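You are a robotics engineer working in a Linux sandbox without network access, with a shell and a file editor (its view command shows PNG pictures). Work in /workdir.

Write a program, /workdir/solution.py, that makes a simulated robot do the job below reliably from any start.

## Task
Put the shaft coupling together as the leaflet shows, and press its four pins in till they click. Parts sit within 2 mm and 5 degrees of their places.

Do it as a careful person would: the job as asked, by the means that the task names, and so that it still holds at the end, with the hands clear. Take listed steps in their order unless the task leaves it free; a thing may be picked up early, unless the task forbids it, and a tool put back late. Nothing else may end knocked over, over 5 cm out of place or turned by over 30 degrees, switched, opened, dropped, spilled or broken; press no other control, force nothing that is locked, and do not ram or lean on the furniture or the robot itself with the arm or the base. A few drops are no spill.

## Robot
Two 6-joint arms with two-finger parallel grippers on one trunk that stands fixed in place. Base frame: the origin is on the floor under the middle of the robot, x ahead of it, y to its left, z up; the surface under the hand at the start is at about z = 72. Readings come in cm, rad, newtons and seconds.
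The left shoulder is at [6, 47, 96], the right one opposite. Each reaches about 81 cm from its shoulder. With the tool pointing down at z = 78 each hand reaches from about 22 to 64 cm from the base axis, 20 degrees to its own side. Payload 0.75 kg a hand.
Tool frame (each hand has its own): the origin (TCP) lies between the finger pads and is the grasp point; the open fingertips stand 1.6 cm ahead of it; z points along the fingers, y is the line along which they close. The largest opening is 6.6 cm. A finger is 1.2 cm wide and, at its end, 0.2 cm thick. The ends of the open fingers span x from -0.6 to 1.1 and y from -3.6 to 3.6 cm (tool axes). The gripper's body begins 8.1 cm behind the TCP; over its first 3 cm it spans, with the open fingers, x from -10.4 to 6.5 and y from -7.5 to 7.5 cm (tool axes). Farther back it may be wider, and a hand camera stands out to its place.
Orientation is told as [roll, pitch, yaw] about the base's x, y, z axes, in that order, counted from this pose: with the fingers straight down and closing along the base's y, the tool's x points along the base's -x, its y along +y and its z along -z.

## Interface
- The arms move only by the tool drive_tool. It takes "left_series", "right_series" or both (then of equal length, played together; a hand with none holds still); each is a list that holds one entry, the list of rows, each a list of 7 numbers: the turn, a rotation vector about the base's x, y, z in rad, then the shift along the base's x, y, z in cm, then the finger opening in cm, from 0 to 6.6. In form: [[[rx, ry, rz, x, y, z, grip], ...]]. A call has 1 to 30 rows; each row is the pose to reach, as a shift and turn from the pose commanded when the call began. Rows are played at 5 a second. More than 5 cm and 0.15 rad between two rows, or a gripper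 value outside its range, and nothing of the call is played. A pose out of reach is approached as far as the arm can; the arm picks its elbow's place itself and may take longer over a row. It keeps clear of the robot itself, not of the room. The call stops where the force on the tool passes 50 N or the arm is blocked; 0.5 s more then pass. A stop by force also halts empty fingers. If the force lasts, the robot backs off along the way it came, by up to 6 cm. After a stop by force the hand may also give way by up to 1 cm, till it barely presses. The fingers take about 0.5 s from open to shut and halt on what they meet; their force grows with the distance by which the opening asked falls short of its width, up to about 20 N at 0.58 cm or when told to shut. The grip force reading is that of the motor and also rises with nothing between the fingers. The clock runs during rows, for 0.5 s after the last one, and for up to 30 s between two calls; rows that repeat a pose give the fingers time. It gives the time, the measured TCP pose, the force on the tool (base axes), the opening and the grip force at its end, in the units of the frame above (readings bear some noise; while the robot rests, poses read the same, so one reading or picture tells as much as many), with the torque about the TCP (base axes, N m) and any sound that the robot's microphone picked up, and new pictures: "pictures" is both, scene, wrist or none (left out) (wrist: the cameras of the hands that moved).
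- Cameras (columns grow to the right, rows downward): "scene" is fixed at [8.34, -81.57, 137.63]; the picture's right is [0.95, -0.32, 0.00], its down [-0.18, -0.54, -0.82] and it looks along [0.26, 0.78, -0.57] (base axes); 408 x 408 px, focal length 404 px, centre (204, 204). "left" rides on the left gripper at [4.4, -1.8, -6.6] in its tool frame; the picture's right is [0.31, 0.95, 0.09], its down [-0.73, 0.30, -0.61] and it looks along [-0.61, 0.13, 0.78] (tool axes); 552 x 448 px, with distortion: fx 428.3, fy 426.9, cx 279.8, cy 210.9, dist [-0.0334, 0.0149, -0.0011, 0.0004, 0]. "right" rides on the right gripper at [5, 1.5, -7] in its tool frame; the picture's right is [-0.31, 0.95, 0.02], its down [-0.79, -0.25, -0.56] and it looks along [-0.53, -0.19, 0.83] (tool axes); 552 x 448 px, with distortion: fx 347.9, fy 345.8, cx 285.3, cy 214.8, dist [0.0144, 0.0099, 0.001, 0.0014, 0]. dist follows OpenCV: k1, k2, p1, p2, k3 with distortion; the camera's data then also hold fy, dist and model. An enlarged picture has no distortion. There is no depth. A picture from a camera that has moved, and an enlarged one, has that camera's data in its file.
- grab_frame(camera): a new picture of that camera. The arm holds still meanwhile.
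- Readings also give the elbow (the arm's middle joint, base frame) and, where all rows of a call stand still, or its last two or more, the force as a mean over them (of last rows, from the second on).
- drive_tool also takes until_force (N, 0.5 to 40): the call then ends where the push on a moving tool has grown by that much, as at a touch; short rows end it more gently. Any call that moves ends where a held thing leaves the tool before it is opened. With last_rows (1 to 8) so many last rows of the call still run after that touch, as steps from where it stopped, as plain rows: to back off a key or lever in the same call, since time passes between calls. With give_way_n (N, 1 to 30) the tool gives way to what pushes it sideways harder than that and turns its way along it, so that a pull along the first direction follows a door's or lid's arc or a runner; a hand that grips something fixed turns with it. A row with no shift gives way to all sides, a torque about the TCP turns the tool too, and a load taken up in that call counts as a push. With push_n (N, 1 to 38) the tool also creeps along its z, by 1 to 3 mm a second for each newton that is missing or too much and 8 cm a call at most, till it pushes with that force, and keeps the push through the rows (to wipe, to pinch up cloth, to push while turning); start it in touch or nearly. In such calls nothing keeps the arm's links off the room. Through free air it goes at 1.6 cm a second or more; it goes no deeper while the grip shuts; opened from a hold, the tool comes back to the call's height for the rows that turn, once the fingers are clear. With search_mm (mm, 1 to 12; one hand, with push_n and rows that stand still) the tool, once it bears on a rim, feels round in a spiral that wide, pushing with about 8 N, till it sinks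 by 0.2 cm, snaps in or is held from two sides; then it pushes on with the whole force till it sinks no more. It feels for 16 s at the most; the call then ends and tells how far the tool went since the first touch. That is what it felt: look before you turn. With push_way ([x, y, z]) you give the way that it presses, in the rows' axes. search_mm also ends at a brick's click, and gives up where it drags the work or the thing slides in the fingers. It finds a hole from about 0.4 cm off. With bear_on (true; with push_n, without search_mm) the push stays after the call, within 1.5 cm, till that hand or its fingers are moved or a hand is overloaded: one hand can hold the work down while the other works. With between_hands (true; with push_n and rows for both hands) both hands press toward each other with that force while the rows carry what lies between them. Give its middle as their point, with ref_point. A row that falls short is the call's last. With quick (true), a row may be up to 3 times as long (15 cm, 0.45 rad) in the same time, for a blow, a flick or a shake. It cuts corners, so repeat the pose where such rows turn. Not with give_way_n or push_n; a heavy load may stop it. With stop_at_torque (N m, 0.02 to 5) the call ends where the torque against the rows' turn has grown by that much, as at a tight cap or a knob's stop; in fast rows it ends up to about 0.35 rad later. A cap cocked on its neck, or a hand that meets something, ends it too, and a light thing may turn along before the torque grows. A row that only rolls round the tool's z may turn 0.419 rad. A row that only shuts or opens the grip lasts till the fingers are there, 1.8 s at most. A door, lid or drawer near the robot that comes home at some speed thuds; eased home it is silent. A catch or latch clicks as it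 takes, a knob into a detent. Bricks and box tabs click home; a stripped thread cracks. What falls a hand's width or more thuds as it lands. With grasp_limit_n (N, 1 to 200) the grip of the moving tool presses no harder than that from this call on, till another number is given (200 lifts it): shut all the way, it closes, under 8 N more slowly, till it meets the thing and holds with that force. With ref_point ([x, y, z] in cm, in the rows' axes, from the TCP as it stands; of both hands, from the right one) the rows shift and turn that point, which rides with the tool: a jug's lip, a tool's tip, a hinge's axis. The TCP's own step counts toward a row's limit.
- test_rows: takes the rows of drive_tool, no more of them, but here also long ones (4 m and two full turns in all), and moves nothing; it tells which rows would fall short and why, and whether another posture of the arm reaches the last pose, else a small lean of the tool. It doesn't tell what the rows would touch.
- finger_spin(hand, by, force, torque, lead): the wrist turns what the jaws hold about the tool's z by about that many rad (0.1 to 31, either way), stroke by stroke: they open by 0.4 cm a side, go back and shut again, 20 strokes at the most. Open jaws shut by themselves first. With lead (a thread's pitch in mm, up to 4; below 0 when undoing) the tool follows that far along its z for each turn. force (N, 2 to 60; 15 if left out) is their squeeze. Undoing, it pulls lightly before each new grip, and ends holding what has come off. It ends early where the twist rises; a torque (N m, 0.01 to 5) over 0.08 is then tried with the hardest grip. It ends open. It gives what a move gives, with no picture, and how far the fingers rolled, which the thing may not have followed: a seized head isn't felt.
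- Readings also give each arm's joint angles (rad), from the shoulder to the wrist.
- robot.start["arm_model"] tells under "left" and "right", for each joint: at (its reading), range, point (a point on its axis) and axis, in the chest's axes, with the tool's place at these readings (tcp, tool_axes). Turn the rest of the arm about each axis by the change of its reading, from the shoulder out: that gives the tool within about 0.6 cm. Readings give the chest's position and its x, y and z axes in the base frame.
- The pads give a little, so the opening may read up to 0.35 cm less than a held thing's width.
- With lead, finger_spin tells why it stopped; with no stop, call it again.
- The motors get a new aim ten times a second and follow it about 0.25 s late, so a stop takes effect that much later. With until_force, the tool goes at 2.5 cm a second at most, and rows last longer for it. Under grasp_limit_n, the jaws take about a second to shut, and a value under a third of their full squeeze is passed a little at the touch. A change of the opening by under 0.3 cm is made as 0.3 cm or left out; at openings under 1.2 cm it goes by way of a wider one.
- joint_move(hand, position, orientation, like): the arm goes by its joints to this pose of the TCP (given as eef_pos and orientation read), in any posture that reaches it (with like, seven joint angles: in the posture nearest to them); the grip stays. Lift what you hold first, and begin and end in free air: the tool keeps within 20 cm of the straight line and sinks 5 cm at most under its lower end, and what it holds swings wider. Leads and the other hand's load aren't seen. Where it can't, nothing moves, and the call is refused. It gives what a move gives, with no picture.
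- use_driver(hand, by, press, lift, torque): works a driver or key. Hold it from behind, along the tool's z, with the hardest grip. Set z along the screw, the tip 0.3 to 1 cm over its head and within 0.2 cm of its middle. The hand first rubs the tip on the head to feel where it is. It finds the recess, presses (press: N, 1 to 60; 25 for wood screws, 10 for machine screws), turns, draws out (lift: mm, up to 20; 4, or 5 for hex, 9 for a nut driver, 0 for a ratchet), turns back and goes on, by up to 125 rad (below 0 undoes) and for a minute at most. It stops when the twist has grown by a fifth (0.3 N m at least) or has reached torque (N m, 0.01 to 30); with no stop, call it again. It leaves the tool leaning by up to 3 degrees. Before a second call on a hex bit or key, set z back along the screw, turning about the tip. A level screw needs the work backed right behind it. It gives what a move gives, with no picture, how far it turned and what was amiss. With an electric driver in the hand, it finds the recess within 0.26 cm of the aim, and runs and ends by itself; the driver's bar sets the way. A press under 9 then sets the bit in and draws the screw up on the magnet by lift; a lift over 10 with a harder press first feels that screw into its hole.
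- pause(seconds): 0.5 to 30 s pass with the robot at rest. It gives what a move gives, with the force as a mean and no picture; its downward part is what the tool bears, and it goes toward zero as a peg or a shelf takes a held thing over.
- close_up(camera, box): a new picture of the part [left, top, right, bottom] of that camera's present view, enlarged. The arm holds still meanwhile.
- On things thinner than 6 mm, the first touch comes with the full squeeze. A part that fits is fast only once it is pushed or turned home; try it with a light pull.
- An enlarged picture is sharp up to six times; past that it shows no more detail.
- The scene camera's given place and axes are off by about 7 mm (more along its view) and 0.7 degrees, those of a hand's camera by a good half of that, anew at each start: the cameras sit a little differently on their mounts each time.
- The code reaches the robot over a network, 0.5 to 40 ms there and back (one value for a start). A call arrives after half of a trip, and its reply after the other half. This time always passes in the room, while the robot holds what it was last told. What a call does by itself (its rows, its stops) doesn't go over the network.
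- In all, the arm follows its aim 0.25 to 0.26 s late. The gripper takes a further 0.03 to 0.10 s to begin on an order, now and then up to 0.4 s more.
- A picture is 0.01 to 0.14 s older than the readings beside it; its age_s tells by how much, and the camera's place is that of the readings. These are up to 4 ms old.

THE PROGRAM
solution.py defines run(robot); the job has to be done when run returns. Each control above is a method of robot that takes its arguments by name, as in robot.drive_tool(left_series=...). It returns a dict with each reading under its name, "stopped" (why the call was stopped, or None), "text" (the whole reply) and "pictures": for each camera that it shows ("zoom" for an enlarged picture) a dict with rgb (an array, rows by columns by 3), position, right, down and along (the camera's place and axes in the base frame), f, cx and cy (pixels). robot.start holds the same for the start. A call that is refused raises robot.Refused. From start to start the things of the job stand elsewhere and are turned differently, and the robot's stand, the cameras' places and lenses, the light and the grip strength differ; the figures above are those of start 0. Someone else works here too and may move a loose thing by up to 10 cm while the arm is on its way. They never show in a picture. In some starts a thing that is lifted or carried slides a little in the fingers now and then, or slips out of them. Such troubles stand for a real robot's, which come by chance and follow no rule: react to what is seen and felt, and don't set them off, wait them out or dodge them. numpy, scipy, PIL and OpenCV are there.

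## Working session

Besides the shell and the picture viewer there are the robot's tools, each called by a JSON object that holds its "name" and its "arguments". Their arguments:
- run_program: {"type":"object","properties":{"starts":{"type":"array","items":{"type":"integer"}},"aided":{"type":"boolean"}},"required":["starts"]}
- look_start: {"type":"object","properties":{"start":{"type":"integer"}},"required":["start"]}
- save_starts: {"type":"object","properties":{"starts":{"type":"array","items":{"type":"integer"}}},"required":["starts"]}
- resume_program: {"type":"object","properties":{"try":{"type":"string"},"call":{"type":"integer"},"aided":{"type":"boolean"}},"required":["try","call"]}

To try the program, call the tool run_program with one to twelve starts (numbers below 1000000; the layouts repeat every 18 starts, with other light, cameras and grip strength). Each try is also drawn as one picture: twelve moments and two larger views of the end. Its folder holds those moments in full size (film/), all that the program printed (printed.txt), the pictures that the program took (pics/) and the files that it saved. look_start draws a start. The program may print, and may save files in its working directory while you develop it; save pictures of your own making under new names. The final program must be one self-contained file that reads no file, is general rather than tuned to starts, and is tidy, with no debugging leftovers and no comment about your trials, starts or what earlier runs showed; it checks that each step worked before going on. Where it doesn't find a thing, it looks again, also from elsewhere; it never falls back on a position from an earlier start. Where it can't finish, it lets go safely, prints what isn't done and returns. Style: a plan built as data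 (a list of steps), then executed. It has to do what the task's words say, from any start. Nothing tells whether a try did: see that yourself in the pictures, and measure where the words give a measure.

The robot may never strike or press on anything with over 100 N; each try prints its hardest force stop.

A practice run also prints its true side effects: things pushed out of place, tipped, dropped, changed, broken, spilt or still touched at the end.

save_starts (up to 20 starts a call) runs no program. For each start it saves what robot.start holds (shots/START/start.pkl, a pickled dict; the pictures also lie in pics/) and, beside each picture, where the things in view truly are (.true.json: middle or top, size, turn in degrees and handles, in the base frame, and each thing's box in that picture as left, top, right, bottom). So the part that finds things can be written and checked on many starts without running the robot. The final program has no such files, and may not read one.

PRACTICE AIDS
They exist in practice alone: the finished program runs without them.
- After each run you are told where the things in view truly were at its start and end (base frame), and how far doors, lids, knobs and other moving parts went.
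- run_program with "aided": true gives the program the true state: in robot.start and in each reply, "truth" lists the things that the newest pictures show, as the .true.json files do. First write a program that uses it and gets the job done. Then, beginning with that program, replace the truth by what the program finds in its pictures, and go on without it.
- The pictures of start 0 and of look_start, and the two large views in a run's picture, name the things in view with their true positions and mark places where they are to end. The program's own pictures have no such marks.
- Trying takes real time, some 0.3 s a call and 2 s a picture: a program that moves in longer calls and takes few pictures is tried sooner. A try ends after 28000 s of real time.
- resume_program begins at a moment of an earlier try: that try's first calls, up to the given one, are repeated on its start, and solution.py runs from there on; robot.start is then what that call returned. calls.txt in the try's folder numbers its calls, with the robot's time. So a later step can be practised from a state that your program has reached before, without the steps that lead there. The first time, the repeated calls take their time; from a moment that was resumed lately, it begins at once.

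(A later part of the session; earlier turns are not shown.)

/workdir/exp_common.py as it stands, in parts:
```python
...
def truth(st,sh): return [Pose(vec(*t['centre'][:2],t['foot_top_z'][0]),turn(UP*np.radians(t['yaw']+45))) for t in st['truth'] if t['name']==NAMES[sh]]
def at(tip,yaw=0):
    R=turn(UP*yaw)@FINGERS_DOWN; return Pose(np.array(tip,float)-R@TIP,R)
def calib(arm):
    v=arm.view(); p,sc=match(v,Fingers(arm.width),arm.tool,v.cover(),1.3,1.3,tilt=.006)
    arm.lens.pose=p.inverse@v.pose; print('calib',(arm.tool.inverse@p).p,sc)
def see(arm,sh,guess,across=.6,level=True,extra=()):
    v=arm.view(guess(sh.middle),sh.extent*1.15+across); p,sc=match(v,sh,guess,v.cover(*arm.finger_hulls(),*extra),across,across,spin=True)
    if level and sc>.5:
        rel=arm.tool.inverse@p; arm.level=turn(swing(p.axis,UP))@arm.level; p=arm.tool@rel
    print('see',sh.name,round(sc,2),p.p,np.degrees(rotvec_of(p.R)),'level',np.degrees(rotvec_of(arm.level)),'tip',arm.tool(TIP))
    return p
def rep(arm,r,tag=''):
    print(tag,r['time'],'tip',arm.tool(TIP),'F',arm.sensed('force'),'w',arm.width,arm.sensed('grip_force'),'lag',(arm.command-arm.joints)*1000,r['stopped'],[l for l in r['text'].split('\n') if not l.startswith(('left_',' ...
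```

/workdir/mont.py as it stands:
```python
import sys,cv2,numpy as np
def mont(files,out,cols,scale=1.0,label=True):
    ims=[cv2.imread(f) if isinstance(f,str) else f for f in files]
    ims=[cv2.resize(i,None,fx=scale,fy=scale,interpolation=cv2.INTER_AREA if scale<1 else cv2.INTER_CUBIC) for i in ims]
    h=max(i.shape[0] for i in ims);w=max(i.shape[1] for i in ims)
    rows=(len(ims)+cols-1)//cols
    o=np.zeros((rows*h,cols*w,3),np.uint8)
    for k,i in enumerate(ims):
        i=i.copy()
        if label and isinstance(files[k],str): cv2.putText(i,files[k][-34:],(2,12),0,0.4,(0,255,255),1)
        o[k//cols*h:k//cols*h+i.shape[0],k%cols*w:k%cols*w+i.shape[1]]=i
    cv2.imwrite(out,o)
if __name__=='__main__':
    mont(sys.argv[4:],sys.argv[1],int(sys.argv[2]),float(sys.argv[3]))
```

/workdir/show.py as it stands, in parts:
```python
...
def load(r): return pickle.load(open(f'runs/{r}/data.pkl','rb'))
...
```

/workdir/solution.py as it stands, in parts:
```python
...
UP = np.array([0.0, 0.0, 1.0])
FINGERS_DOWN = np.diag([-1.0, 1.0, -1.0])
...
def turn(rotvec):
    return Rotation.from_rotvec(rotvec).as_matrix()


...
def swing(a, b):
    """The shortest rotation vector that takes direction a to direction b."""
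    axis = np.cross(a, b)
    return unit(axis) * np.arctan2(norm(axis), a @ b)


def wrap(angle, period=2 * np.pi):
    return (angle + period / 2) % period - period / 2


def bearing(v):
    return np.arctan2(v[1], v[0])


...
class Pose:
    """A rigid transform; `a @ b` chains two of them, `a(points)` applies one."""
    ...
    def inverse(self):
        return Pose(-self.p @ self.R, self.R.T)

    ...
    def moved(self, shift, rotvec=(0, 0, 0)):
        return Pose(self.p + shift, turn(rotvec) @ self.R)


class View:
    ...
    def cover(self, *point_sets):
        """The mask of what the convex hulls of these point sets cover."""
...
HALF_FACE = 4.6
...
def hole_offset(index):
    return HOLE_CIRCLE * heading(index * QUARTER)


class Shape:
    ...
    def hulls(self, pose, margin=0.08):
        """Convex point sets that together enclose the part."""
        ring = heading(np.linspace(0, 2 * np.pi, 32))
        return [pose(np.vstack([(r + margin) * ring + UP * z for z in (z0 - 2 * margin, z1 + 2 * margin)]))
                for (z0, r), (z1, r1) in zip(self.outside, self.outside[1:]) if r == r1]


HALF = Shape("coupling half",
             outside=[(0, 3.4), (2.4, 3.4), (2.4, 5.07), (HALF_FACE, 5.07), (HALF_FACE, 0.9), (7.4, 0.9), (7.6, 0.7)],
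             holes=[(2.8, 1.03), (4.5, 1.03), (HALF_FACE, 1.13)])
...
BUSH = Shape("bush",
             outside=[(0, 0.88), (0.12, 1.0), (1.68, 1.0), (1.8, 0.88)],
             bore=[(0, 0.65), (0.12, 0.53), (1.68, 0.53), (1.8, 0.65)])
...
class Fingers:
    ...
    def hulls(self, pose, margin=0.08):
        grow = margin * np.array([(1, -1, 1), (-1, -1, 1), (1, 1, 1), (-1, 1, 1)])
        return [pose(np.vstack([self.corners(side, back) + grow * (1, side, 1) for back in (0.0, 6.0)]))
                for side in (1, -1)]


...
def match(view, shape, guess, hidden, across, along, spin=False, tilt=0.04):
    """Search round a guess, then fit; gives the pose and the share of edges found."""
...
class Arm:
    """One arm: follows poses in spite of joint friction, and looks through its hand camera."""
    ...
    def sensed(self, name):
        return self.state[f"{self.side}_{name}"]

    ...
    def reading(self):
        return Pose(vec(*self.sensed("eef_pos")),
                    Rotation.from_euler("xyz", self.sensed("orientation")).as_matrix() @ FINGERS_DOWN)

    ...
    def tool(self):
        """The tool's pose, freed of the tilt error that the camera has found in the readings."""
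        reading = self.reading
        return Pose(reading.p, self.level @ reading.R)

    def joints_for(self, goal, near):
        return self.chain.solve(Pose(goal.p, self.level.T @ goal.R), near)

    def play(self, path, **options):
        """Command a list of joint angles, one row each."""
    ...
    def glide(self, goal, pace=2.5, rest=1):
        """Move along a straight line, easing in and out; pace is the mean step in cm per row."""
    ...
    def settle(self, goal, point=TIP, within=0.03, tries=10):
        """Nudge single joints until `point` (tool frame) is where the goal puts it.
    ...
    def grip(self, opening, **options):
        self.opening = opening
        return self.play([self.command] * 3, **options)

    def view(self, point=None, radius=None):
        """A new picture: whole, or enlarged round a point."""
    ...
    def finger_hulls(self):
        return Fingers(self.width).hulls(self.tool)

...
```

```bash
cd /workdir; cat src/c_vision.py src/d_chain.py src/e_arm.py; cat exp_common.py exp.py
```

```text
# ---------------------------------------------------------------- vision

def outline(view, shape, pose, gap, with_holes=True):
    """Visible edge points of a posed shape: in its own frame, in pixels, and their normals in the picture."""
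    spacing = max(0.08, gap / view.scale(pose(shape.middle)))
    points, tangents = shape.edges(pose.inverse(view.pose.p), spacing, with_holes)
    pixels = view.project(pose(points))
    along = unit(view.project(pose(points + 0.01 * tangents)) - pixels)
    return points, pixels, np.column_stack([along[:, 1], -along[:, 0]])


def edge_peaks(view, pixels, normals, reach):
    """Offsets and strengths (0 to 1) of the clearest picture edges along each normal."""
    offsets = np.arange(-reach - 2, reach + 3)
    line = pixels[:, None] + normals[:, None] * offsets[:, None]
    along = np.column_stack([-normals[:, 1], normals[:, 0]])[:, None]
    profile = np.mean([sample(view.tone, line + k * along) for k in range(-2, 3)], axis=0)
    slope = norm(profile[:, 2:] - profile[:, :-2], axis=2) / 2
    grain = np.clip(np.percentile(slope, 35), 0.001, 0.008)
    before, here, after = slope[:, :-2], slope[:, 1:-1], slope[:, 2:]
    is_peak = (here > before) & (here >= after) & (here > 2.5 * grain)
    place = offsets[2:-2] + is_peak * 0.5 * (before - after) / np.minimum(before - 2 * here + after, -1e-9)
    strength = is_peak * here ** 2 / (here ** 2 + (5 * grain) ** 2)
    best = np.argsort(-strength, axis=1)[:, :6]
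    return np.take_along_axis(place, best, axis=1), np.take_along_axis(strength, best, axis=1)


def refine(view, shape, pose, hidden, shift=0.25, tilt=0.04):
    """Fit a shape's edges to the picture from a near guess; gives the pose and the share of edges found."""
    rng = np.random.default_rng(0)
    pivot = Pose(shape.middle)
    score = 0.0
    for shrink, starts in ((1.0, 40), (0.4, 20), (0.2, 1), (0.1, 1)):
        points, pixels, normals = outline(view, shape, pose, 7)
        usable = view.shows(pixels)
        usable[usable] = ~hidden[pixels[usable, 1].astype(int), pixels[usable, 0].astype(int)]
        if usable.sum() < max(25, 0.2 * len(usable)):
            return pose, 0.0
        points, pixels, normals = points[usable], pixels[usable], normals[usable]

        def nudged(step, pose=pose):
            return (pose @ pivot).moved(step[:3], step[3:]) @ pivot.inverse

        jacobian = np.column_stack([((view.project(nudged(1e-4 * e)(points)) - pixels) * normals).sum(axis=1) / 1e-4
                                    for e in np.eye(6)])
        prior = shrink * np.repeat([shift, tilt], 3)
        spread = np.sqrt(np.mean(jacobian ** 2 @ prior ** 2))
        place, strength = edge_peaks(view, pixels, normals, int(np.clip(2 * spread, 8, 70)))
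        steps = rng.normal(size=(starts, 6)) * prior
        steps[0] = 0
        for width in np.geomspace(max(0.6 * spread, 1.5), max(0.08 * spread, 1.0), 10):
            miss = place - (steps @ jacobian.T)[..., None]
            match = strength * np.exp(-0.5 * (miss / width) ** 2)
            weight = match.max(axis=2)
            pull = weight * (match * miss).sum(axis=2) / (match.sum(axis=2) + 1e-9)
            normal = (jacobian.T * weight[:, None]) @ jacobian + np.diag((width / prior) ** 2)
            steps += 1.3 * np.linalg.solve(normal, (pull @ jacobian)[..., None])[..., 0]
        best = weight.mean(axis=1).argmax()
        pose, score = nudged(steps[best]), weight[best].mean()
    return pose, score


def edge_field(view, hidden, blur):
    """The direction of the picture's edges as doubled-angle vectors, smeared by `blur` pixels."""
    tone = cv2.GaussianBlur(view.tone, (0, 0), 0.8)
    gx, gy = (cv2.Sobel(tone, cv2.CV_32F, *order, scale=1 / 8) for order in ((1, 0), (0, 1)))
    xx, yy, xy = (gx * gx).sum(axis=2), (gy * gy).sum(axis=2), (gx * gy).sum(axis=2)
    weight = ~hidden / (xx + yy + np.clip(12 * np.median(xx + yy), 1e-4, 1e-3))
    field_ = cv2.GaussianBlur(np.dstack([(xx - yy) * weight, 2 * xy * weight]).astype(np.float32), (0, 0), blur)
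    field_[[0, -1]] = field_[:, [0, -1]] = 0
    return field_


def agreement(field_, pixels, normals):
    """How well each row of edge pixels lies along the picture's edges."""
    doubled = np.column_stack([normals[:, 0] ** 2 - normals[:, 1] ** 2, 2 * normals[:, 0] * normals[:, 1]])
    return np.einsum("mnk,nk->m", sample(field_, pixels), doubled) / len(normals)


def sweep(view, field_, shape, guess, across, along):
    """The best match of a shape within `across` cm beside and `along` cm along the line of sight to a guess."""
    middle = guess(shape.middle)
    sight = unit(middle - view.pose.p)
    points, _, normals = outline(view, shape, guess, 14, with_holes=False)
    reach = across * view.scale(middle)
    ticks = np.linspace(-reach, reach, 2 * int(np.clip(reach / 2, 2, 30)) + 1)
    slides = np.stack(np.meshgrid(ticks, ticks), axis=-1).reshape(-1, 2).astype(np.float32)
    found = []
    for farther in np.linspace(-along, along, 7):
        pose = guess.moved(farther * sight)
        scores = agreement(field_, view.project(pose(points)).astype(np.float32) + slides[:, None], normals)
        ray = view.ray(view.project(middle) + slides[scores.argmax()])
        found.append((scores.max(), pose.moved(norm(pose(shape.middle) - view.pose.p) * (ray - sight))))
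    return max(found, key=lambda entry: entry[0])


def best_spin(view, field_, shape, pose):
    """Turn a pose about its own axis until the four holes lie on those in the picture."""
    def score(candidate):
        _, pixels, normals = outline(view, shape, candidate, 14)
        return agreement(field_, pixels[None], normals)[0]

    return max((pose.moved(0, pose.axis * angle) for angle in np.radians(np.arange(-45, 45, 3))), key=score)


def match(view, shape, guess, hidden, across, along, spin=False, tilt=0.04):
    """Search round a guess, then fit; gives the pose and the share of edges found."""
    if view.depth(guess(shape.middle)) < 3:
        return guess, 0.0
    scale = view.scale(guess(shape.middle))
    field_ = edge_field(view, hidden, np.clip(across * scale / 40, 1.5, 5))
    pose = sweep(view, field_, shape, guess, across, along)[1]
    pose = sweep(view, field_, shape, pose, across / 4, along / 2)[1]
    if spin and len(shape.holes):
        pose = best_spin(view, field_, shape, pose)
    return refine(view, shape, pose, hidden, np.clip(8 / scale, 0.12, 0.5), tilt)


# ---------------------------------------------------------------- arms

def twist(start, end):
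    """Shift and rotation vector that take one pose to another."""
    return np.r_[end.p - start.p, rotvec_of(end.R @ start.R.T)]


class Chain:
    """The kinematics of one arm."""

    def __init__(self, model, chest):
        self.used = norm(model["axis"], axis=1) > 0.5
        self.home = np.array(model["at"])[self.used]
        self.limits = np.array(model["range"])[self.used]
        self.points = np.array(model["point"])[self.used] + chest
        self.axes = unit(np.array(model["axis"])[self.used])
        self.tool = Pose(model["tcp"] + chest, Rotation.from_matrix(np.transpose(model["tool_axes"])).as_matrix())
        self.shoulder, elbow, wrist = self.points[[1, 2, 4]]
        self.length = norm(elbow - self.shoulder) + norm(wrist - elbow)
        self.hand_length = norm(self.tool.p - wrist)

    def forward(self, q):
        """The tool's pose and its Jacobian."""
        frame, axes, points = Pose(np.zeros(3)), [], []
        for axis, point, rotation in zip(self.axes, self.points, turn(self.axes * (q - self.home)[:, None])):
            axes.append(frame.R @ axis)
            points.append(frame(point))
            frame = frame @ Pose(point - rotation @ point, rotation)
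        tool = frame @ self.tool
        return tool, np.hstack([np.cross(axes, tool.p - points), axes]).T

    def solve(self, goal, q):
        """The joint angles near q that bring the tool as close to the goal as the arm allows."""
        for _ in range(25):
            tool, jacobian = self.forward(q)
            step = np.linalg.solve(jacobian.T @ jacobian + 1e-3 * np.eye(6), jacobian.T @ twist(tool, goal))
            q = np.clip(q + step / max(1.0, np.abs(step).max() / 0.25), *self.limits.T)
            if np.abs(step).max() < 1e-5:
                break
        return q

    def spare_reach(self, tool):
        return self.length - norm(tool.p - self.hand_length * tool.axis - self.shoulder)


class Arm:
    """One arm: follows poses in spite of joint friction, and looks through its hand camera."""
    FRICTION_LAG = vec(0.006, 0.014, 0.008, 0.002, 0.002, 0.004)
    TOLERANCE = vec(0.003, 0.005, 0.007, 0.0012, 0.0012, 0.006)

    def __init__(self, robot, side, state):
        self.robot, self.side, self.state = robot, side, state
        self.chain = Chain(state["arm_model"][side], vec(*state["chest position"]))
        self.command = self.joints
        self.lag = np.array([-self.FRICTION_LAG, self.FRICTION_LAG])
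        self.opening = min(self.width, 6.6)
        self.level = np.eye(3)
        self.lens = View(state["pictures"][side], self.reading.inverse)

    def sensed(self, name):
        return self.state[f"{self.side}_{name}"]

    @property
    def width(self):
        return self.sensed("gripper_width")

    @property
    def reading(self):
        return Pose(vec(*self.sensed("eef_pos")),
                    Rotation.from_euler("xyz", self.sensed("orientation")).as_matrix() @ FINGERS_DOWN)

    @property
    def joints(self):
        return self.chain.solve(self.reading, vec(*self.sensed("joint angles"))[self.chain.used])

    @property
    def tool(self):
        """The tool's pose, freed of the tilt error that the camera has found in the readings."""
        reading = self.reading
        return Pose(reading.p, self.level @ reading.R)

    def joints_for(self, goal, near):
        return self.chain.solve(Pose(goal.p, self.level.T @ goal.R), near)

    def play(self, path, **options):
        """Command a list of joint angles, one row each."""
        for first in range(0, len(path), 30):
            start = self.chain.forward(self.command)[0]
            moves = [twist(start, self.chain.forward(q)[0]) for q in path[first:first + 30]]
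            rows = [np.r_[move[3:], move[:3], self.opening].tolist() for move in moves]
            reply = self.robot.drive_tool(**{f"{self.side}_series": [rows]}, **options)
            self.state.update(reply)
            self.command = np.array(path[first:first + 30][-1])
        return reply

    def glide(self, goal, pace=2.5, rest=1):
        """Move along a straight line, easing in and out; pace is the mean step in cm per row."""
        start, q = self.tool, self.joints
        move = twist(start, goal)
        count = int(np.ceil(max(norm(move[:3]) / pace, norm(move[3:]) / 0.08, 1)))
        lag, path = self.command - q, []
        for t in np.linspace(0, 1, count + 1)[1:]:
            share = t * t * (3 - 2 * t)
            ahead = self.joints_for(start.moved(share * move[:3], share * move[3:]), q)
            lag = np.clip(lag + 4 * (ahead - q), *self.lag)
            path.append(ahead + lag)
            q = ahead
        return self.play(path + path[-1:] * rest)

    def settle(self, goal, point=TIP, within=0.03, tries=10):
        """Nudge single joints until `point` (tool frame) is where the goal puts it.

        The big joints stick and slip, so once they are near enough the wrist alone takes up the rest.
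        """
        for _ in range(tries):
            q, tool = self.joints, self.tool
            miss = goal(point) - tool(point)
            step = self.joints_for(goal, q) - q
            coarse = np.abs(step[:3]) > self.TOLERANCE[:3]
            print('   settle', miss, np.degrees(twist(tool,goal)[3:]), 'step',step*1000,'lag',(self.command-q)*1000) #DEBUG
            if not coarse.any():
                if norm(miss[:2]) < within and abs(twist(tool, goal)[5]) < 0.01:
                    return True
                jacobian = self.chain.forward(q)[1][:, 3:]
                at_point = jacobian[:3] + np.cross(jacobian[3:].T, tool.R @ point).T
                step = np.r_[0, 0, 0, np.linalg.solve(np.vstack([at_point[:2], jacobian[5]]),
                                                      [*miss[:2], twist(tool, goal)[5]])]
            active = np.flatnonzero(np.abs(step) > self.TOLERANCE * (1, 1, 1, 0.5, 0.5, 1))
            way = (step[active] > 0).astype(int)
            command = self.command.copy()
            command[active] = (q + step)[active] + self.lag[way, active]
            self.play([(self.command + command) / 2, command])
            self.lag[way, active] = (command - self.joints)[active]
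            self.lag.sort(axis=0)
        return False

    def grip(self, opening, **options):
        self.opening = opening
        return self.play([self.command] * 3, **options)

    def view(self, point=None, radius=None):
        """A new picture: whole, or enlarged round a point."""
        if point is None:
            picture = self.robot.grab_frame(camera=self.side)["pictures"][self.side]
        else:
            local = self.tool.inverse(point)
            half = np.clip(radius * self.lens.scale(local) / self.lens.size[1], 1 / 12, 0.49) * self.lens.size
            middle = np.clip(self.lens.project(local), half, self.lens.size - half)
            box = np.round([*(middle - half), *(middle + half)]).astype(int).tolist()
            picture = self.robot.close_up(camera=self.side, box=box)["pictures"]["zoom"]
        view = View(picture)
        view.pose = self.tool @ self.lens.pose
        return view

    def finger_hulls(self):
        return Fingers(self.width).hulls(self.tool)

import pickle,time
np.set_printoptions(precision=2,suppress=True,linewidth=250)
NAMES={HALF:'coupling half',HUB:'coupling hub',BUSH:'rubber bush',PIN:'coupling pin'}
def truth(st,sh): return [Pose(vec(*t['centre'][:2],t['foot_top_z'][0]),turn(UP*np.radians(t['yaw']+45))) for t in st['truth'] if t['name']==NAMES[sh]]
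def at(tip,yaw=0):
    R=turn(UP*yaw)@FINGERS_DOWN; return Pose(np.array(tip,float)-R@TIP,R)
def calib(arm):
    v=arm.view(); p,sc=match(v,Fingers(arm.width),arm.tool,v.cover(),1.3,1.3,tilt=.006)
    arm.lens.pose=p.inverse@v.pose; print('calib',(arm.tool.inverse@p).p,sc)
def see(arm,sh,guess,across=.6,level=True,extra=()):
    v=arm.view(guess(sh.middle),sh.extent*1.15+across); p,sc=match(v,sh,guess,v.cover(*arm.finger_hulls(),*extra),across,across,spin=True)
    if level and sc>.5:
        rel=arm.tool.inverse@p; arm.level=turn(swing(p.axis,UP))@arm.level; p=arm.tool@rel
    print('see',sh.name,round(sc,2),p.p,np.degrees(rotvec_of(p.R)),'level',np.degrees(rotvec_of(arm.level)),'tip',arm.tool(TIP))
    return p
def rep(arm,r,tag=''):
    print(tag,r['time'],'tip',arm.tool(TIP),'F',arm.sensed('force'),'w',arm.width,arm.sensed('grip_force'),'lag',(arm.command-arm.joints)*1000,r['stopped'],[l for l in r['text'].split('\n') if not l.startswith(('left_','right_','chest','time','left joints','right joints'))])
def run(robot):
    st=dict(robot.start); L,R=Arm(robot,'left',st),Arm(robot,'right',st)
    half=truth(st,HALF)[0]; bush=truth(st,BUSH)
    L.glide(at([28,38,100]))
    R.glide(at(bush[1].p+UP*8)); calib(R)
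    R.glide(at(half.p+[-3,0,13])); half=see(R,HALF,half,1.5)
    rng=np.random.default_rng(0)
    for i in range(10):
        g=at(half.p+[-3,0,10]+rng.normal(size=3)*(.15 if i%3 else 1))
        if i%3==0: R.glide(g,1)
        print(R.settle(g)); see(R,HALF,half)
    R.grip(3.5)
    g=at(half.p+UP*8.5); R.glide(g,1);R.settle(g); half=see(R,HALF,half)
    g=at(half.p+UP*5.3); R.glide(g,.5);R.settle(g)
    rep(R,R.grip(0)); see(R,HALF,half,level=False)
    for i in range(8):
        rep(R,R.glide(R.tool.moved(UP*.7),.5) if i==0 else R.play([R.chain.solve(R.chain.forward(R.command)[0].moved(UP*.7),R.command)]*3)); print([t for t in st['truth'] if t['name']=='coupling half'])
    see(R,HALF,half.moved(UP*(R.tool(TIP)[2]-g(TIP)[2])),1.5,level=False)
    c=R.chain.forward(R.command)[0]
    rep(R,R.play([R.chain.solve(c.moved(vec(k,0,0)),R.command) for k in range(8)]))
    c=R.chain.forward(R.command)[0]
    rep(R,R.play([R.chain.solve(c.moved(vec(0,0,-k*.6)),R.command) for k in range(12)]))
    R.grip(3.5); R.glide(R.tool.moved(UP*10))
```

View /workdir/start0/pics/000_scene.png

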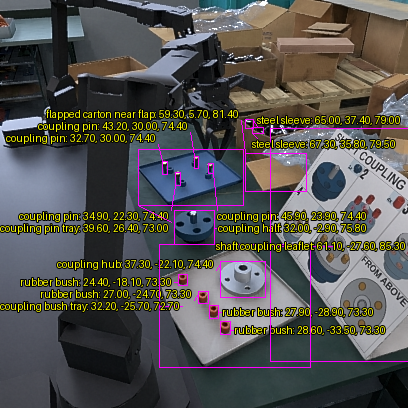

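View /workdir/start0/pics/000_right.png

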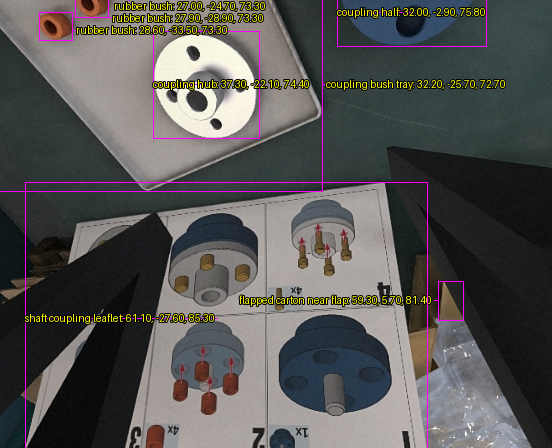

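```bash
cd /workdir; ls runs v; cat runs/006_start0/calls.txt | head -20; python3 -c "
import pickle
s=pickle.load(open('shots/0/start.pkl','rb'))
print(s.keys()); print(s['text']); print(s['arm_model'])
"; cat shots/0/pics/*scene.true.json | head -c 3000
```

```text
runs:
002_start0
003_start0
004_start0
004_start2
004_start7
004_start9
006_start0

v:
a.png
b.png
1 2.6 s drive_tool
2 5.3 s drive_tool
3 5.3 s grab_frame
4 8.1 s drive_tool
5 8.1 s close_up
6 9.4 s drive_tool
7 10.3 s drive_tool
8 11.3 s drive_tool
9 12.2 s drive_tool
10 13.1 s drive_tool
11 14.1 s drive_tool
12 15.0 s drive_tool
13 15.9 s drive_tool
14 16.8 s drive_tool
15 17.8 s drive_tool
16 17.8 s close_up
17 18.9 s drive_tool
18 19.9 s drive_tool
19 20.8 s drive_tool
20 21.7 s drive_tool
dict_keys(['stopped', 'text', 'time', 'left_eef_pos', 'left_orientation', 'left_force', 'left_torque', 'left_gripper_width', 'left_grip_force', 'left_joint angles', 'left_elbow', 'right_eef_pos', 'right_orientation', 'right_force', 'right_torque', 'right_gripper_width', 'right_grip_force', 'right_joint angles', 'right_elbow', 'chest position', 'chest axes', 'pictures', 'arm_model'])
time: 0.0
left_eef_pos: [37.38, 18.59, 99.84]
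left_orientation: [0.018, 0.018, -0.002]
left_force: [-0.6, -0.3, 0.2]
left_torque: [0.01, 0.0, 0.0]
left_gripper_width: 6.6
left_grip_force: 0.1
left_joint angles: [0.737, 0.246, 0.0, 1.454, 0.0, 1.468, 0.733]
left_elbow: [15.7, 38.19, 123.7]
right_eef_pos: [33.66, -10.35, 101.07]
right_orientation: [-0.017, 0.016, 0.005]
right_force: [-0.2, 0.8, 0.6]
right_torque: [-0.02, -0.03, -0.03]
right_gripper_width: 6.6
right_grip_force: 0.1
right_joint angles: [0.923, 0.368, 0.0, 1.229, 0.002, 1.567, 0.916]
right_elbow: [15.9, -34.02, 121.81]
chest position: [0.01, -0.01, 95.98]
chest axes: [[1.0, 0.0003, 0.0], [-0.0003, 1.0, 0.0], [0.0, 0.0, 1.0]]
{'left': {'at': [0.73618, 0.24574, 0.0, 1.45316, -0.00035, 1.4673, 0.73321], 'range': [[-3.05433, 3.05433], [-1.81514, 1.22173], [0.0, 0.0], [0.03491, 3.10669], [-3.05433, 3.05433], [-1.8326, 2.19911], [-3.05433, 3.05433]], 'point': [[6.0, 47.0, -4.8], [6.0, 47.0, 0.0], [6.0, 47.0, 0.0], [15.69, 38.22, 27.65], [30.39, 24.9, 25.1], [37.74, 18.24, 23.82], [37.55, 18.42, 13.35]], 'axis': [[0.0, 0.0, -1.0], [0.6714, 0.7411, 0.0], [0.0, 0.0, 0.0], [0.6714, 0.7411, 0.0], [-0.735, 0.6659, 0.1277], [0.6715, 0.741, 0.0004], [0.018, -0.0168, 0.9997]], 'slides': [False, False, False, False, False, False, False], 'tcp': [37.39, 18.58, 3.85], 'tool_axes': [[-0.9999, 0.0021, 0.0172], [0.0024, 0.9999, 0.0167], [-0.0172, 0.0168, -0.9997]]}, 'right': {'at': [0.92293, 0.36826, 0.0, 1.22941, 0.00244, 1.56678, 0.917], 'range': [[-3.05433, 3.05433], [-1.81514, 1.22173], [0.0, 0.0], [0.03491, 3.10669], [-3.05433, 3.05433], [-1.8326, 2.19911], [-3.05433, 3.05433]], 'point': [[6.0, -47.0, -4.81], [6.0, -47.0, 0.0], [6.0, -47.0, 0.0], [15.87, -33.96, 25.84], [27.94, -18.02, 25.3], [33.97, -10.04, 25.03], [33.8, -10.22, 14.56]], 'axis': [[0.0, 0.0, 1.0], [-0.7974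, 0.6035, 0.0], [0.0, 0.0, 0.0], [-0.7974, 0.6035, 0.0], [0.6033, 0.7971, -0.027], [-0.7973, 0.6035, 0.0024], [-0.0158, -0.017, -0.9997]], 'slides': [False, False, False, False, False, False, False], 'tcp': [33.66, -10.38, 5.06], 'tool_axes': [[-0.9999, -0.0049, 0.0151], [-0.0052, 0.9998, -0.0169], [-0.015, -0.017, -0.9997]]}}
{"time_s": 0.0, "things": [{"name": "coupling half", "centre": [32.0, -2.9, 75.8], "size": [10.2, 10.2, 7.6], "yaw": -50.0, "tilt": 0, "foot_top_z": [72.0, 79.6], "box": [174, 210, 214, 244]}, {"name": "coupling hub", "centre": [37.3, -22.1, 74.4], "size": [10.2, 10.2, 4.0], "yaw": -140.0, "tilt": 0, "foot_top_z": [72.4, 76.4], "box": [220, 261, 265, 297]}, {"name": "rubber bush", "centre": [24.4, -18.1, 73.3], "size": [2.0, 2.0, 1.8], "yaw": 38.0, "tilt": 0, "foot_top_z": [72.4, 74.2], "box": [178, 274, 187, 285]}, {"name": "rubber bush", "centre": [27.0, -24.7, 73.3], "size": [2.0, 2.0, 1.8], "yaw": -86.0, "tilt": 0, "foot_top_z": [72.4, 74.2], "box": [198, 291, 208, 303]}, {"name": "rubber bush", "centre": [27.9, -28.9, 73.3], "size": [2.0, 2.0, 1.8], "yaw": 54.0, "tilt": 0, "foot_top_z": [72.4, 74.2], "box": [209, 305, 218, 318]}, {"name": "rubber bush", "centre": [28.6, -33.5, 73.3], "size": [2.0, 2.0, 1.8], "yaw": 22.0, "tilt": 0, "foot_top_z": [72.4, 74.2], "box": [220, 321, 230, 334]}, {"name": "coupling pin", "centre": [32.7, 30.0, 74.4], "size": [1.6, 1.6, 4.0], "yaw": 12.0, "tilt": 0, "foot_top_z": [72.4, 76.4], "box": [162, 161, 167, 174]}, {"name": "coupling pin", "centre": [34.9, 22.3, 74.4], "size": [1.6, 1.6, 4.0], "yaw": -179.0, "tilt": 0, "foot_top_z": [72.4, 76.4], "box": [175, 172, 180, 185]}, {"name": "coupling pin", "centre": [43.2, 30.0, 74.4], "size": [1.6, 1.6, 4.0], "yaw": 86.0, "tilt": 0, "foot_top_z": [72.4, 76.4], "box":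 [194, 156, 198, 168]}, {"name": "coupling pin", "centre": [45.9, 23.9, 74.4], "size": [1.6, 1.6, 4.0], "yaw": 94.0, "tilt": 0, "foot_top_z": [72.4, 76.4], "box": [208, 163, 213, 173]}, {"name": "coupling pin tray", "centre": [39.6, 26.4, 73.0], "size": [24.0, 26.0, 2.0], "yaw": -80.0, "tilt": 0, "foot_top_z": [72.0, 74.0], "box": [138, 149, 243, 205]}, {"name": "flapped carton near flap", "centre": [59.3, 5.7, 81.4], "handles": [[53.5, 6.3, 80.8]], "moves": "turns", "axis": [-0.11, -0.99, 0.0], "pivot": [66.2, 4.9, 82.1], "now": 186.0, "shut_open": [0.0, 186.0], "box": [245, 153, 306, 191]}, {"name": "coupling bush tray", "centre": [32.2, -25.7, 72.7], "size": [24.0, 26.0, 1.4], "yaw": -78.0, "tilt": 0, "foot_top_z": [72.0, 73.4], "box": [159, 244, 310, 367]}, {"name": "shaft coupling leaflet", "centre": [61.1, -27.6, 85.3], "size": [42.0, 19.3, 26.5], "yaw": -92.0, "tilt": 0, "foot_top_z": [72.0, 98.5], "box": [270, 128, 408, 361]}, {"name": "steel sleeve", "centre": [65.0, 37.4, 79.0], "size": [8.0, 2.4, 2.4], "yaw": 101.0, "tilt": 91, "foot_top_z": [75.0, 83.0], "box": [245, 119, 253, 128]}, {"name": "steel sleeve", "centre": [67.3, 35.8, 79.5], "size": [8.0, 2.4, 2.4], "yaw": 48.0, "tilt": 21, "foot_top_z": [77.0, 82.1], "box": [252, 127, 263, 133]}]}
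```

```bash
cd /workdir; cat > exp.py <<'EOF'
def tr(st,name): return [(t['centre'],t['tilt']) for t in st['truth'] if t['name']==name]
def held(arm,sh,guess):
    v=arm.view(guess(sh.middle),sh.extent*1.15+.8); p,sc=match(v,sh,guess,v.cover(*arm.finger_hulls()),.5,.5,tilt=.08)
    rel=arm.tool.inverse@p
    print('held',round(sc,2),rel.p,rel.axis); return rel
def run(robot):
    st=dict(robot.start); L,R=Arm(robot,'left',st),Arm(robot,'right',st)
    half=truth(st,HALF)[0]; bushes=truth(st,BUSH)
    L.glide(at([28,38,100]))
    R.glide(at(bushes[1].p+UP*8)); calib(R)
    for k,b in enumerate(bushes[:2]):
        R.opening=3.6
        R.glide(at(b.p+UP*8))
        R.glide(at(b.p+UP*5)); b=see(R,BUSH,b,1.5)
        g=at(b.p+UP*2.6); R.glide(g,1); R.settle(g,tries=3); b=see(R,BUSH,b)
        g=at(b.p+UP*1.1); R.glide(g,.5); R.settle(g,tries=3); b=see(R,BUSH,b)
        rep(R,R.grip(0),'grip'); print(tr(st,'rubber bush'))
        rel=held(R,BUSH,b)
        R.glide(R.tool.moved(UP*11)); rel=held(R,BUSH,R.tool@rel)
        ks=sorted(range(4),key=lambda k:abs(wrap(bearing(half.R@hole_offset(k)))))
        h=ks[k]; yaw=wrap(bearing(half.R@hole_offset(h)))
        def over(z):
            Rr=turn(UP*yaw)@FINGERS_DOWN; Rr=turn(swing(Rr@rel.axis,UP))@Rr
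            return Pose(half(hole_offset(h)+UP*(HALF_FACE+z))-Rr@rel.p,Rr)
        R.glide(over(6)); half=see(R,HALF,half,1.5,extra=BUSH.hulls(R.tool@rel))
        R.glide(over(2),1); R.settle(over(2),rel.p,tries=2); half=see(R,HALF,half,.6,extra=BUSH.hulls(R.tool@rel)); rel=held(R,BUSH,R.tool@rel)
        R.glide(over(.5),.5); R.settle(over(.5),rel.p,tries=3); half=see(R,HALF,half,.4,extra=BUSH.hulls(R.tool@rel))
        R.settle(over(.3),rel.p,within=.06,tries=4)
        for i in range(7):
            q=R.joints; dq=R.joints_for(R.tool.moved(-UP*.4),q)-q
            r=R.play([R.command+dq/2,R.command+dq]); rep(R,r,'down')
            print('   bush in half',half.inverse((R.tool@rel).p)-hole_offset(h),tr(st,'rubber bush'))
        half=see(R,HALF,half,.4,extra=BUSH.hulls(R.tool@rel)); held(R,BUSH,R.tool@rel)
        R.play([R.joints+R.lag.mean(0)]*2)
        rep(R,R.grip(2.8),'open'); R.glide(R.tool.moved(UP*3),1); R.view(); R.glide(R.tool.moved(UP*6))
        print(tr(st,'rubber bush'))
EOF
cat src/[a-e]_*.py exp_common.py exp.py | grep -v '#DEBUG' > solution.py
```

```text
(no output)
```

{"name": "run_program", "arguments": {"starts": [0], "aided": true}}

```text
start 0: the program crashed; ended at 44 s after 48 calls; force stops 0; side effects: none; picture: runs/007_start0/film.png
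truly, at the start (base frame, cm): coupling half middle [32.0, -2.9, 75.8], turned -50.0 degrees; coupling hub middle [37.3, -22.1, 74.4], turned -140.0 degrees; rubber bush middle [24.4, -18.1, 73.3], turned 38.0 degrees; rubber bush middle [27.0, -24.7, 73.3], turned -86.0 degrees; rubber bush middle [27.9, -28.9, 73.3], turned 54.0 degrees; rubber bush middle [28.6, -33.5, 73.3], turned 22.0 degrees; coupling pin middle [32.7, 30.0, 74.4], turned 12.0 degrees; coupling pin middle [34.9, 22.3, 74.4], turned -179.0 degrees; coupling pin middle [43.2, 30.0, 74.4], turned 86.0 degrees; coupling pin middle [45.9, 23.9, 74.4], turned 94.0 degrees; coupling pin tray middle [39.6, 26.4, 73.0], turned -80.0 degrees; flapped carton near flap middle [59.3, 5.7, 81.4], turned to 186.0 degrees (shut 0.0, open 186.0); coupling bush tray middle [32.2, -25.7, 72.7], turned -78.0 degrees; shaft coupling leaflet middle [61.1, -27.6, 85.3], turned -92.0 degrees; steel sleeve middle [65.0, 37.4, 79.0], turned 101.0 degrees; steel sleeve middle [67.3, 35.8, 79.5], turned 48.0 degrees
truly, at the end (base frame, cm): coupling half middle [32.0, -2.7, 75.8], turned -49.0 degrees; coupling hub middle [37.3, -22.1, 74.4], turned -140.0 degrees; rubber bush middle [35.5, -3.1, 77.0], turned -7.0 degrees; rubber bush middle [27.0, -24.7, 73.3], turned -86.0 degrees; rubber bush middle [27.9, -28.9, 73.3], turned 54.0 degrees; rubber bush middle [28.6, -33.5, 73.3], turned 22.0 degrees; coupling pin middle [32.7, 30.0, 74.4], turned 12.0 degrees; coupling pin middle [34.9, 22.3, 74.4], turned -179.0 degrees; coupling pin middle [43.2, 30.0, 74.4], turned 86.0 degrees; coupling pin middle [45.9, 23.9, 74.4], turned 94.0 degrees; flapped carton near flap middle [59.3, 5.7, 81.4], turned to 186.0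 degrees (shut 0.0, open 186.0); coupling bush tray middle [32.2, -25.7, 72.7], turned -78.0 degrees; coupling pin tray middle [39.6, 26.4, 73.0], turned -80.0 degrees; shaft coupling leaflet middle [61.1, -27.6, 85.3], turned -92.0 degrees; flapped carton middle [74.2, 4.0, 77.0], turned -97.0 degrees; crumpled plastic bag middle [74.6, 2.6, 84.2]
truly, parts that move: flapped carton near flap turns from 0 (shut) to 186 (open) degrees: 186 at the start, 186 to 186 on the way, 186 at the end; flapped carton right flap turns from 0 (shut) to 178 (open) degrees: 165.4 at the start, 165.4 to 165.4 on the way, 165.4 at the end
6   11.24  368.71    7.37] None []
   bush in half [-0.25 -0.81  4.68] [([34.9, -4.0, 78.1], 22), ([27.0, -24.7, 73.3], 0), ([27.9, -28.9, 73.3], 0), ([28.6, -33.5, 73.3], 0)]
down 38.4 tip [34.35 -3.66 77.86] F [0.4, 1.5, 1.3] w 1.33 19.8 lag [  -3.78  376.62 -747.7    11.25  376.17    7.95] None []
   bush in half [-0.2  -0.68  4.49] [([35.0, -3.9, 77.8], 21), ([27.0, -24.7, 73.3], 0), ([27.9, -28.9, 73.3], 0), ([28.6, -33.5, 73.3], 0)]
down 39.3 tip [34.31 -3.71 77.55] F [-4.7, -7.3, 3.8] w 1.33 20.1 lag [  -4.28  371.81 -736.73   12.38  363.87    8.08] None []
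   bush in half [-0.23 -0.74  4.17] [([34.9, -3.9, 77.5], 22), ([27.0, -24.7, 73.3], 0), ([27.9, -28.9, 73.3], 0), ([28.6, -33.5, 73.3], 0)]
down 40.2 tip [34.37 -3.6  77.53] F [-4.7, -8.7, 8.2] w 1.33 19.9 lag [  -3.71  373.44 -726.39   10.5   355.36    7.93] None []
   bush in half [-0.18 -0.62  4.15] [([35.0, -3.8, 77.5], 22), ([27.0, -24.7, 73.3], 0), ([27.9, -28.9, 73.3], 0), ([28.6, -33.5, 73.3], 0)]
down 41.3 tip [34.49 -3.48 77.51] F [-2.1, -3.5, 11.9] w 1.33 19.8 lag [  -2.97  373.45 -712.16    9.69  345.85    9.64] None []
   bush in half [-0.09 -0.47  4.14] [([35.1, -3.7, 77.5], 21), ([27.0, -24.7, 73.3], 0), ([27.9, -28.9, 73.3], 0), ([28.6, -33.5, 73.3], 0)]
see coupling half 0.85 [31.7  -2.52 72.04] [-0.   -0.   -8.37] level [-4.39 -3.65 -0.02] tip [34.49 -3.48 77.51]
held 0.51 [-0.75  0.51  2.95] [ 0.18 -0.42 -0.89]
open 43.9 tip [35.24 -2.21 79.77] F [-12.6, -17.8, 4.9] w 2.83 0.0 lag [  -1.55  156.51 -237.02    7.82  124.87    2.96] None []
Traceback (most recent call last):
  File "solution.py", line 563, in run
    rep(R,R.grip(2.8),'open'); R.glide(R.tool.moved(UP*3),1); R.view(); R.glide(R.tool.moved(UP*6))
                               ~~~~~~~^^^^^^^^^^^^^^^^^^^^^^
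  File "solution.py", line 463, in glide
    return self.play(path + path[-1:] * rest)
           ~~~~~~~~~^^^^^^^^^^^^^^^^^^^^^^^^^
  File "solution.py", line 446, in play
    reply = self.robot.drive_tool(**{f"{self.side}_series": [rows]}, **options)
Refused: row 2 steps farther than a row can; nothing moved
```

```bash
cd /workdir; cut -c1-190 runs/007_start0/printed.txt | head -30; ls runs/007_start0/pics | grep png; python3 mont.py v/a.png 4 .5 runs/007_start0/pics/*zoom*.png
```

```text
calib [ 0.04 -0.67 -0.18] 0.9745001484842468
see bush 0.79 [ 24.1  -17.96  72.59] [-0.    0.   77.53] level [-3.36 -2.15  0.  ] tip [ 24.41 -18.12  77.8 ]
see bush 0.8 [ 24.36 -17.99  72.67] [-0.    0.   74.84] level [-3.11 -1.73  0.01] tip [ 24.2  -17.95  75.29]
see bush 0.72 [ 24.44 -18.01  72.63] [-0.    0.   78.69] level [-2.98 -1.52  0.01] tip [ 24.2  -18.39  73.48]
grip 18.2 tip [ 24.18 -18.36  73.48] F [-1.9, -1.9, 2.0] w 1.33 20.2 lag [ -4.93  34.34 -35.24   1.84   9.08  -1.39] None []
[([24.5, -18.5, 73.3], 0), ([27.0, -24.7, 73.3], 0), ([27.9, -28.9, 73.3], 0), ([28.6, -33.5, 73.3], 0)]
held 0.32 [-0.35 -0.    2.9 ] [-0.01  0.01 -1.  ]
held 0.37 [-0.11  0.56  2.38] [ 0.06 -0.34 -0.94]
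see coupling half 0.81 [31.66 -2.68 71.93] [-0.    0.   -7.88] level [-4.42 -3.86 -0.03] tip [34.94 -3.49 82.61]
see coupling half 0.82 [31.61 -2.61 72.  ] [-0.   -0.   -8.32] level [-4.38 -3.7  -0.03] tip [34.88 -3.23 79.73]
held 0.47 [-0.51  0.49  2.77] [ 0.13 -0.36 -0.92]
see coupling half 0.82 [31.77 -2.56 72.02] [-0.   -0.   -7.85] level [-4.37 -3.67 -0.03] tip [34.52 -3.11 79.33]
down 35.6 tip [34.09 -4.01 78.08] F [-0.2, -1.8, -0.4] w 1.33 19.8 lag [  -4.39  360.23 -753.72   11.83  377.1     6.12] None []
   bush in half [-0.42 -1.08  4.7 ] [([34.7, -4.2, 78.1], 22), ([27.0, -24.7, 73.3], 0), ([27.9, -28.9, 73.3], 0), ([28.6, -33.5, 73.3], 0)]
down 36.5 tip [34.16 -3.94 78.18] F [-3.9, -5.3, 1.4] w 1.33 20.1 lag [  -3.98  367.15 -749.62   11.96  370.46    6.53] None []
   bush in half [-0.35 -1.    4.8 ] [([34.8, -4.1, 78.1], 22), ([27.0, -24.7, 73.3], 0), ([27.9, -28.9, 73.3], 0), ([28.6, -33.5, 73.3], 0)]
down 37.4 tip [34.28 -3.77 78.06] F [-2.0, -0.9, 0.3] w 1.33 19.7 lag [  -3.68  368.85 -741.26   11.24  368.71    7.37] None []
   bush in half [-0.25 -0.81  4.68] [([34.9, -4.0, 78.1], 22), ([27.0, -24.7, 73.3], 0), ([27.9, -28.9, 73.3], 0), ([28.6, -33.5, 73.3], 0)]
down 38.4 tip [34.35 -3.66 77.86] F [0.4, 1.5, 1.3] w 1.33 19.8 lag [  -3.78  376.62 -747.7    11.25  376.17    7.95] None []
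   bush in half [-0.2  -0.68  4.49] [([35.0, -3.9, 77.8], 21), ([27.0, -24.7, 73.3], 0), ([27.9, -28.9, 73.3], 0), ([28.6, -33.5, 73.3], 0)]
down 39.3 tip [34.31 -3.71 77.55] F [-4.7, -7.3, 3.8] w 1.33 20.1 lag [  -4.28  371.81 -736.73   12.38  363.87    8.08] None []
   bush in half [-0.23 -0.74  4.17] [([34.9, -3.9, 77.5], 22), ([27.0, -24.7, 73.3], 0), ([27.9, -28.9, 73.3], 0), ([28.6, -33.5, 73.3], 0)]
down 40.2 tip [34.37 -3.6  77.53] F [-4.7, -8.7, 8.2] w 1.33 19.9 lag [  -3.71  373.44 -726.39   10.5   355.36    7.93] None []
   bush in half [-0.18 -0.62  4.15] [([35.0, -3.8, 77.5], 22), ([27.0, -24.7, 73.3], 0), ([27.9, -28.9, 73.3], 0), ([28.6, -33.5, 73.3], 0)]
down 41.3 tip [34.49 -3.48 77.51] F [-2.1, -3.5, 11.9] w 1.33 19.8 lag [  -2.97  373.45 -712.16    9.69  345.85    9.64] None []
   bush in half [-0.09 -0.47  4.14] [([35.1, -3.7, 77.5], 21), ([27.0, -24.7, 73.3], 0), ([27.9, -28.9, 73.3], 0), ([28.6, -33.5, 73.3], 0)]
see coupling half 0.85 [31.7  -2.52 72.04] [-0.   -0.   -8.37] level [-4.39 -3.65 -0.02] tip [34.49 -3.48 77.51]
held 0.51 [-0.75  0.51  2.95] [ 0.18 -0.42 -0.89]
open 43.9 tip [35.24 -2.21 79.77] F [-12.6, -17.8, 4.9] w 2.83 0.0 lag [  -1.55  156.51 -237.02    7.82  124.87    2.96] None []
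Traceback (most recent call last):
000_left.png
000_right.png
000_scene.png
004_right.png
007_zoom.png
013_zoom.png
019_zoom.png
021_zoom.png
023_zoom.png
026_zoom.png
030_zoom.png
031_zoom.png
037_zoom.png
051_zoom.png
052_zoom.png
```

View /workdir/v/a.png

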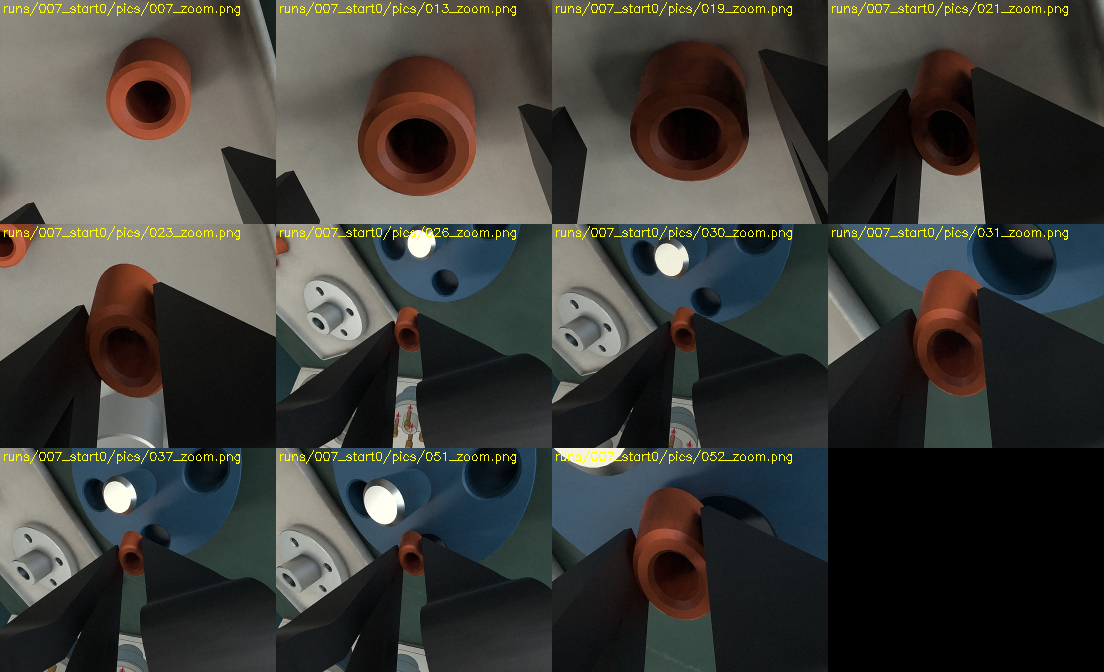

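```bash
cd /workdir; cat > exp.py <<'EOF'
def run(robot):
    st=dict(robot.start); L,R=Arm(robot,'left',st),Arm(robot,'right',st)
    L.glide(at([28,38,100]))
    R.glide(at([33,-5,84]))
    log=[]
    def go(path,tag):
        r=R.play(path); log.append((tag,R.command.copy(),R.joints,np.array(R.sensed('joint angles')),R.sensed('force'),R.reading.p,R.reading.R))
    c0=R.command.copy()
    for j in range(6):
        e=np.eye(6)[j]
        for s in list(range(1,14))+list(range(12,-14,-1))+list(range(-12,1)):
            go([c0+e*s*.003],f'ramp{j}')
    rng=np.random.default_rng(1)
    for i in range(30):
        c=c0+rng.normal(size=6)*.003
        go([c-.02,c-.04,c-.04,c-.02,c],'up')
    for i in range(30):
        c=c0+rng.normal(size=6)*.003
        go([c+.02,c+.04,c+.04,c+.02,c],'down')
    for i in range(20):
        c=c0+rng.normal(size=6)*.003
        go([c+s*a for a in np.linspace(.03,0.003,10) for s in (1,-1)]+[c],'dither')
    pickle.dump(log,open('log.pkl','wb'))
EOF
cat src/[a-e]_*.py exp_common.py exp.py | grep -v '#DEBUG' > solution.py
```

```text
(no output)
```

{"name": "run_program", "arguments": {"starts": [0]}}

```text
start 0: the program crashed; ended at 325 s after 375 calls; force stops 0; side effects: none; picture: runs/008_start0/film.png
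truly, at the start (base frame, cm): coupling half middle [32.0, -2.9, 75.8], turned -50.0 degrees; coupling hub middle [37.3, -22.1, 74.4], turned -140.0 degrees; rubber bush middle [24.4, -18.1, 73.3], turned 38.0 degrees; rubber bush middle [27.0, -24.7, 73.3], turned -86.0 degrees; rubber bush middle [27.9, -28.9, 73.3], turned 54.0 degrees; rubber bush middle [28.6, -33.5, 73.3], turned 22.0 degrees; coupling pin middle [32.7, 30.0, 74.4], turned 12.0 degrees; coupling pin middle [34.9, 22.3, 74.4], turned -179.0 degrees; coupling pin middle [43.2, 30.0, 74.4], turned 86.0 degrees; coupling pin middle [45.9, 23.9, 74.4], turned 94.0 degrees; coupling pin tray middle [39.6, 26.4, 73.0], turned -80.0 degrees; flapped carton near flap middle [59.3, 5.7, 81.4], turned to 186.0 degrees (shut 0.0, open 186.0); coupling bush tray middle [32.2, -25.7, 72.7], turned -78.0 degrees; shaft coupling leaflet middle [61.1, -27.6, 85.3], turned -92.0 degrees; steel sleeve middle [65.0, 37.4, 79.0], turned 101.0 degrees; steel sleeve middle [67.3, 35.8, 79.5], turned 48.0 degrees
truly, at the end (base frame, cm): coupling half middle [32.0, -2.9, 75.8], turned -50.0 degrees; coupling hub middle [37.3, -22.1, 74.4], turned -140.0 degrees; rubber bush middle [24.4, -18.1, 73.3], turned 38.0 degrees; rubber bush middle [27.0, -24.7, 73.3], turned -86.0 degrees; rubber bush middle [27.9, -28.9, 73.3], turned 54.0 degrees; rubber bush middle [28.6, -33.5, 73.3], turned 22.0 degrees; coupling pin middle [32.7, 30.0, 74.4], turned 12.0 degrees; coupling pin middle [34.9, 22.3, 74.4], turned -179.0 degrees; coupling pin middle [43.2, 30.0, 74.4], turned 86.0 degrees; coupling pin middle [45.9, 23.9, 74.4], turned 94.0 degrees; coupling bush tray middle [32.2, -25.7, 72.7], turned -78.0 degrees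; flapped carton near flap middle [59.3, 5.7, 81.4], turned to 186.0 degrees (shut 0.0, open 186.0); coupling pin tray middle [39.6, 26.4, 73.0], turned -80.0 degrees; shaft coupling leaflet middle [61.1, -27.6, 85.3], turned -92.0 degrees; crumpled plastic bag middle [74.6, 2.6, 84.2]; flapped carton middle [74.2, 4.0, 77.0], turned -97.0 degrees
truly, parts that move: flapped carton near flap turns from 0 (shut) to 186 (open) degrees: 186 at the start, 186 to 186 on the way, 186 at the end; flapped carton right flap turns from 0 (shut) to 178 (open) degrees: 165.4 at the start, 165.4 to 165.4 on the way, 165.4 at the end
Traceback (most recent call last):
  File "solution.py", line 550, in run
    go([c+s*a for a in np.linspace(.03,0.003,10) for s in (1,-1)]+[c],'dither')
    ~~^^^^^^^^^^^^^^^^^^^^^^^^^^^^^^^^^^^^^^^^^^^^^^^^^^^^^^^^^^^^^^^^^^^^^^^^^
  File "solution.py", line 535, in go
    r=R.play(path); log.append((tag,R.command.copy(),R.joints,np.array(R.sensed('joint angles')),R.sensed('force'),R.reading.p,R.reading.R))
  File "solution.py", line 446, in play
    reply = self.robot.drive_tool(**{f"{self.side}_series": [rows]}, **options)
Refused: row 2 steps farther than a row can; nothing moved
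```

```bash
cd /workdir; sed -i 's/go(\[c+s\*a for a in np.linspace(.03,0.003,10) for s in (1,-1)\]+\[c\],.dither.)/go([c+s*a*vec(.5,1,-1,.5,.7,.7) for a in np.linspace(.025,0.003,10) for s in (1,-1)]+[c],"dither")/' exp.py; tail -4 exp.py; cat src/[a-e]_*.py exp_common.py exp.py | grep -v '#DEBUG' > solution.py
```

```text
    for i in range(20):
        c=c0+rng.normal(size=6)*.003
        go([c+s*a*vec(.5,1,-1,.5,.7,.7) for a in np.linspace(.025,0.003,10) for s in (1,-1)]+[c],"dither")
    pickle.dump(log,open('log.pkl','wb'))
```

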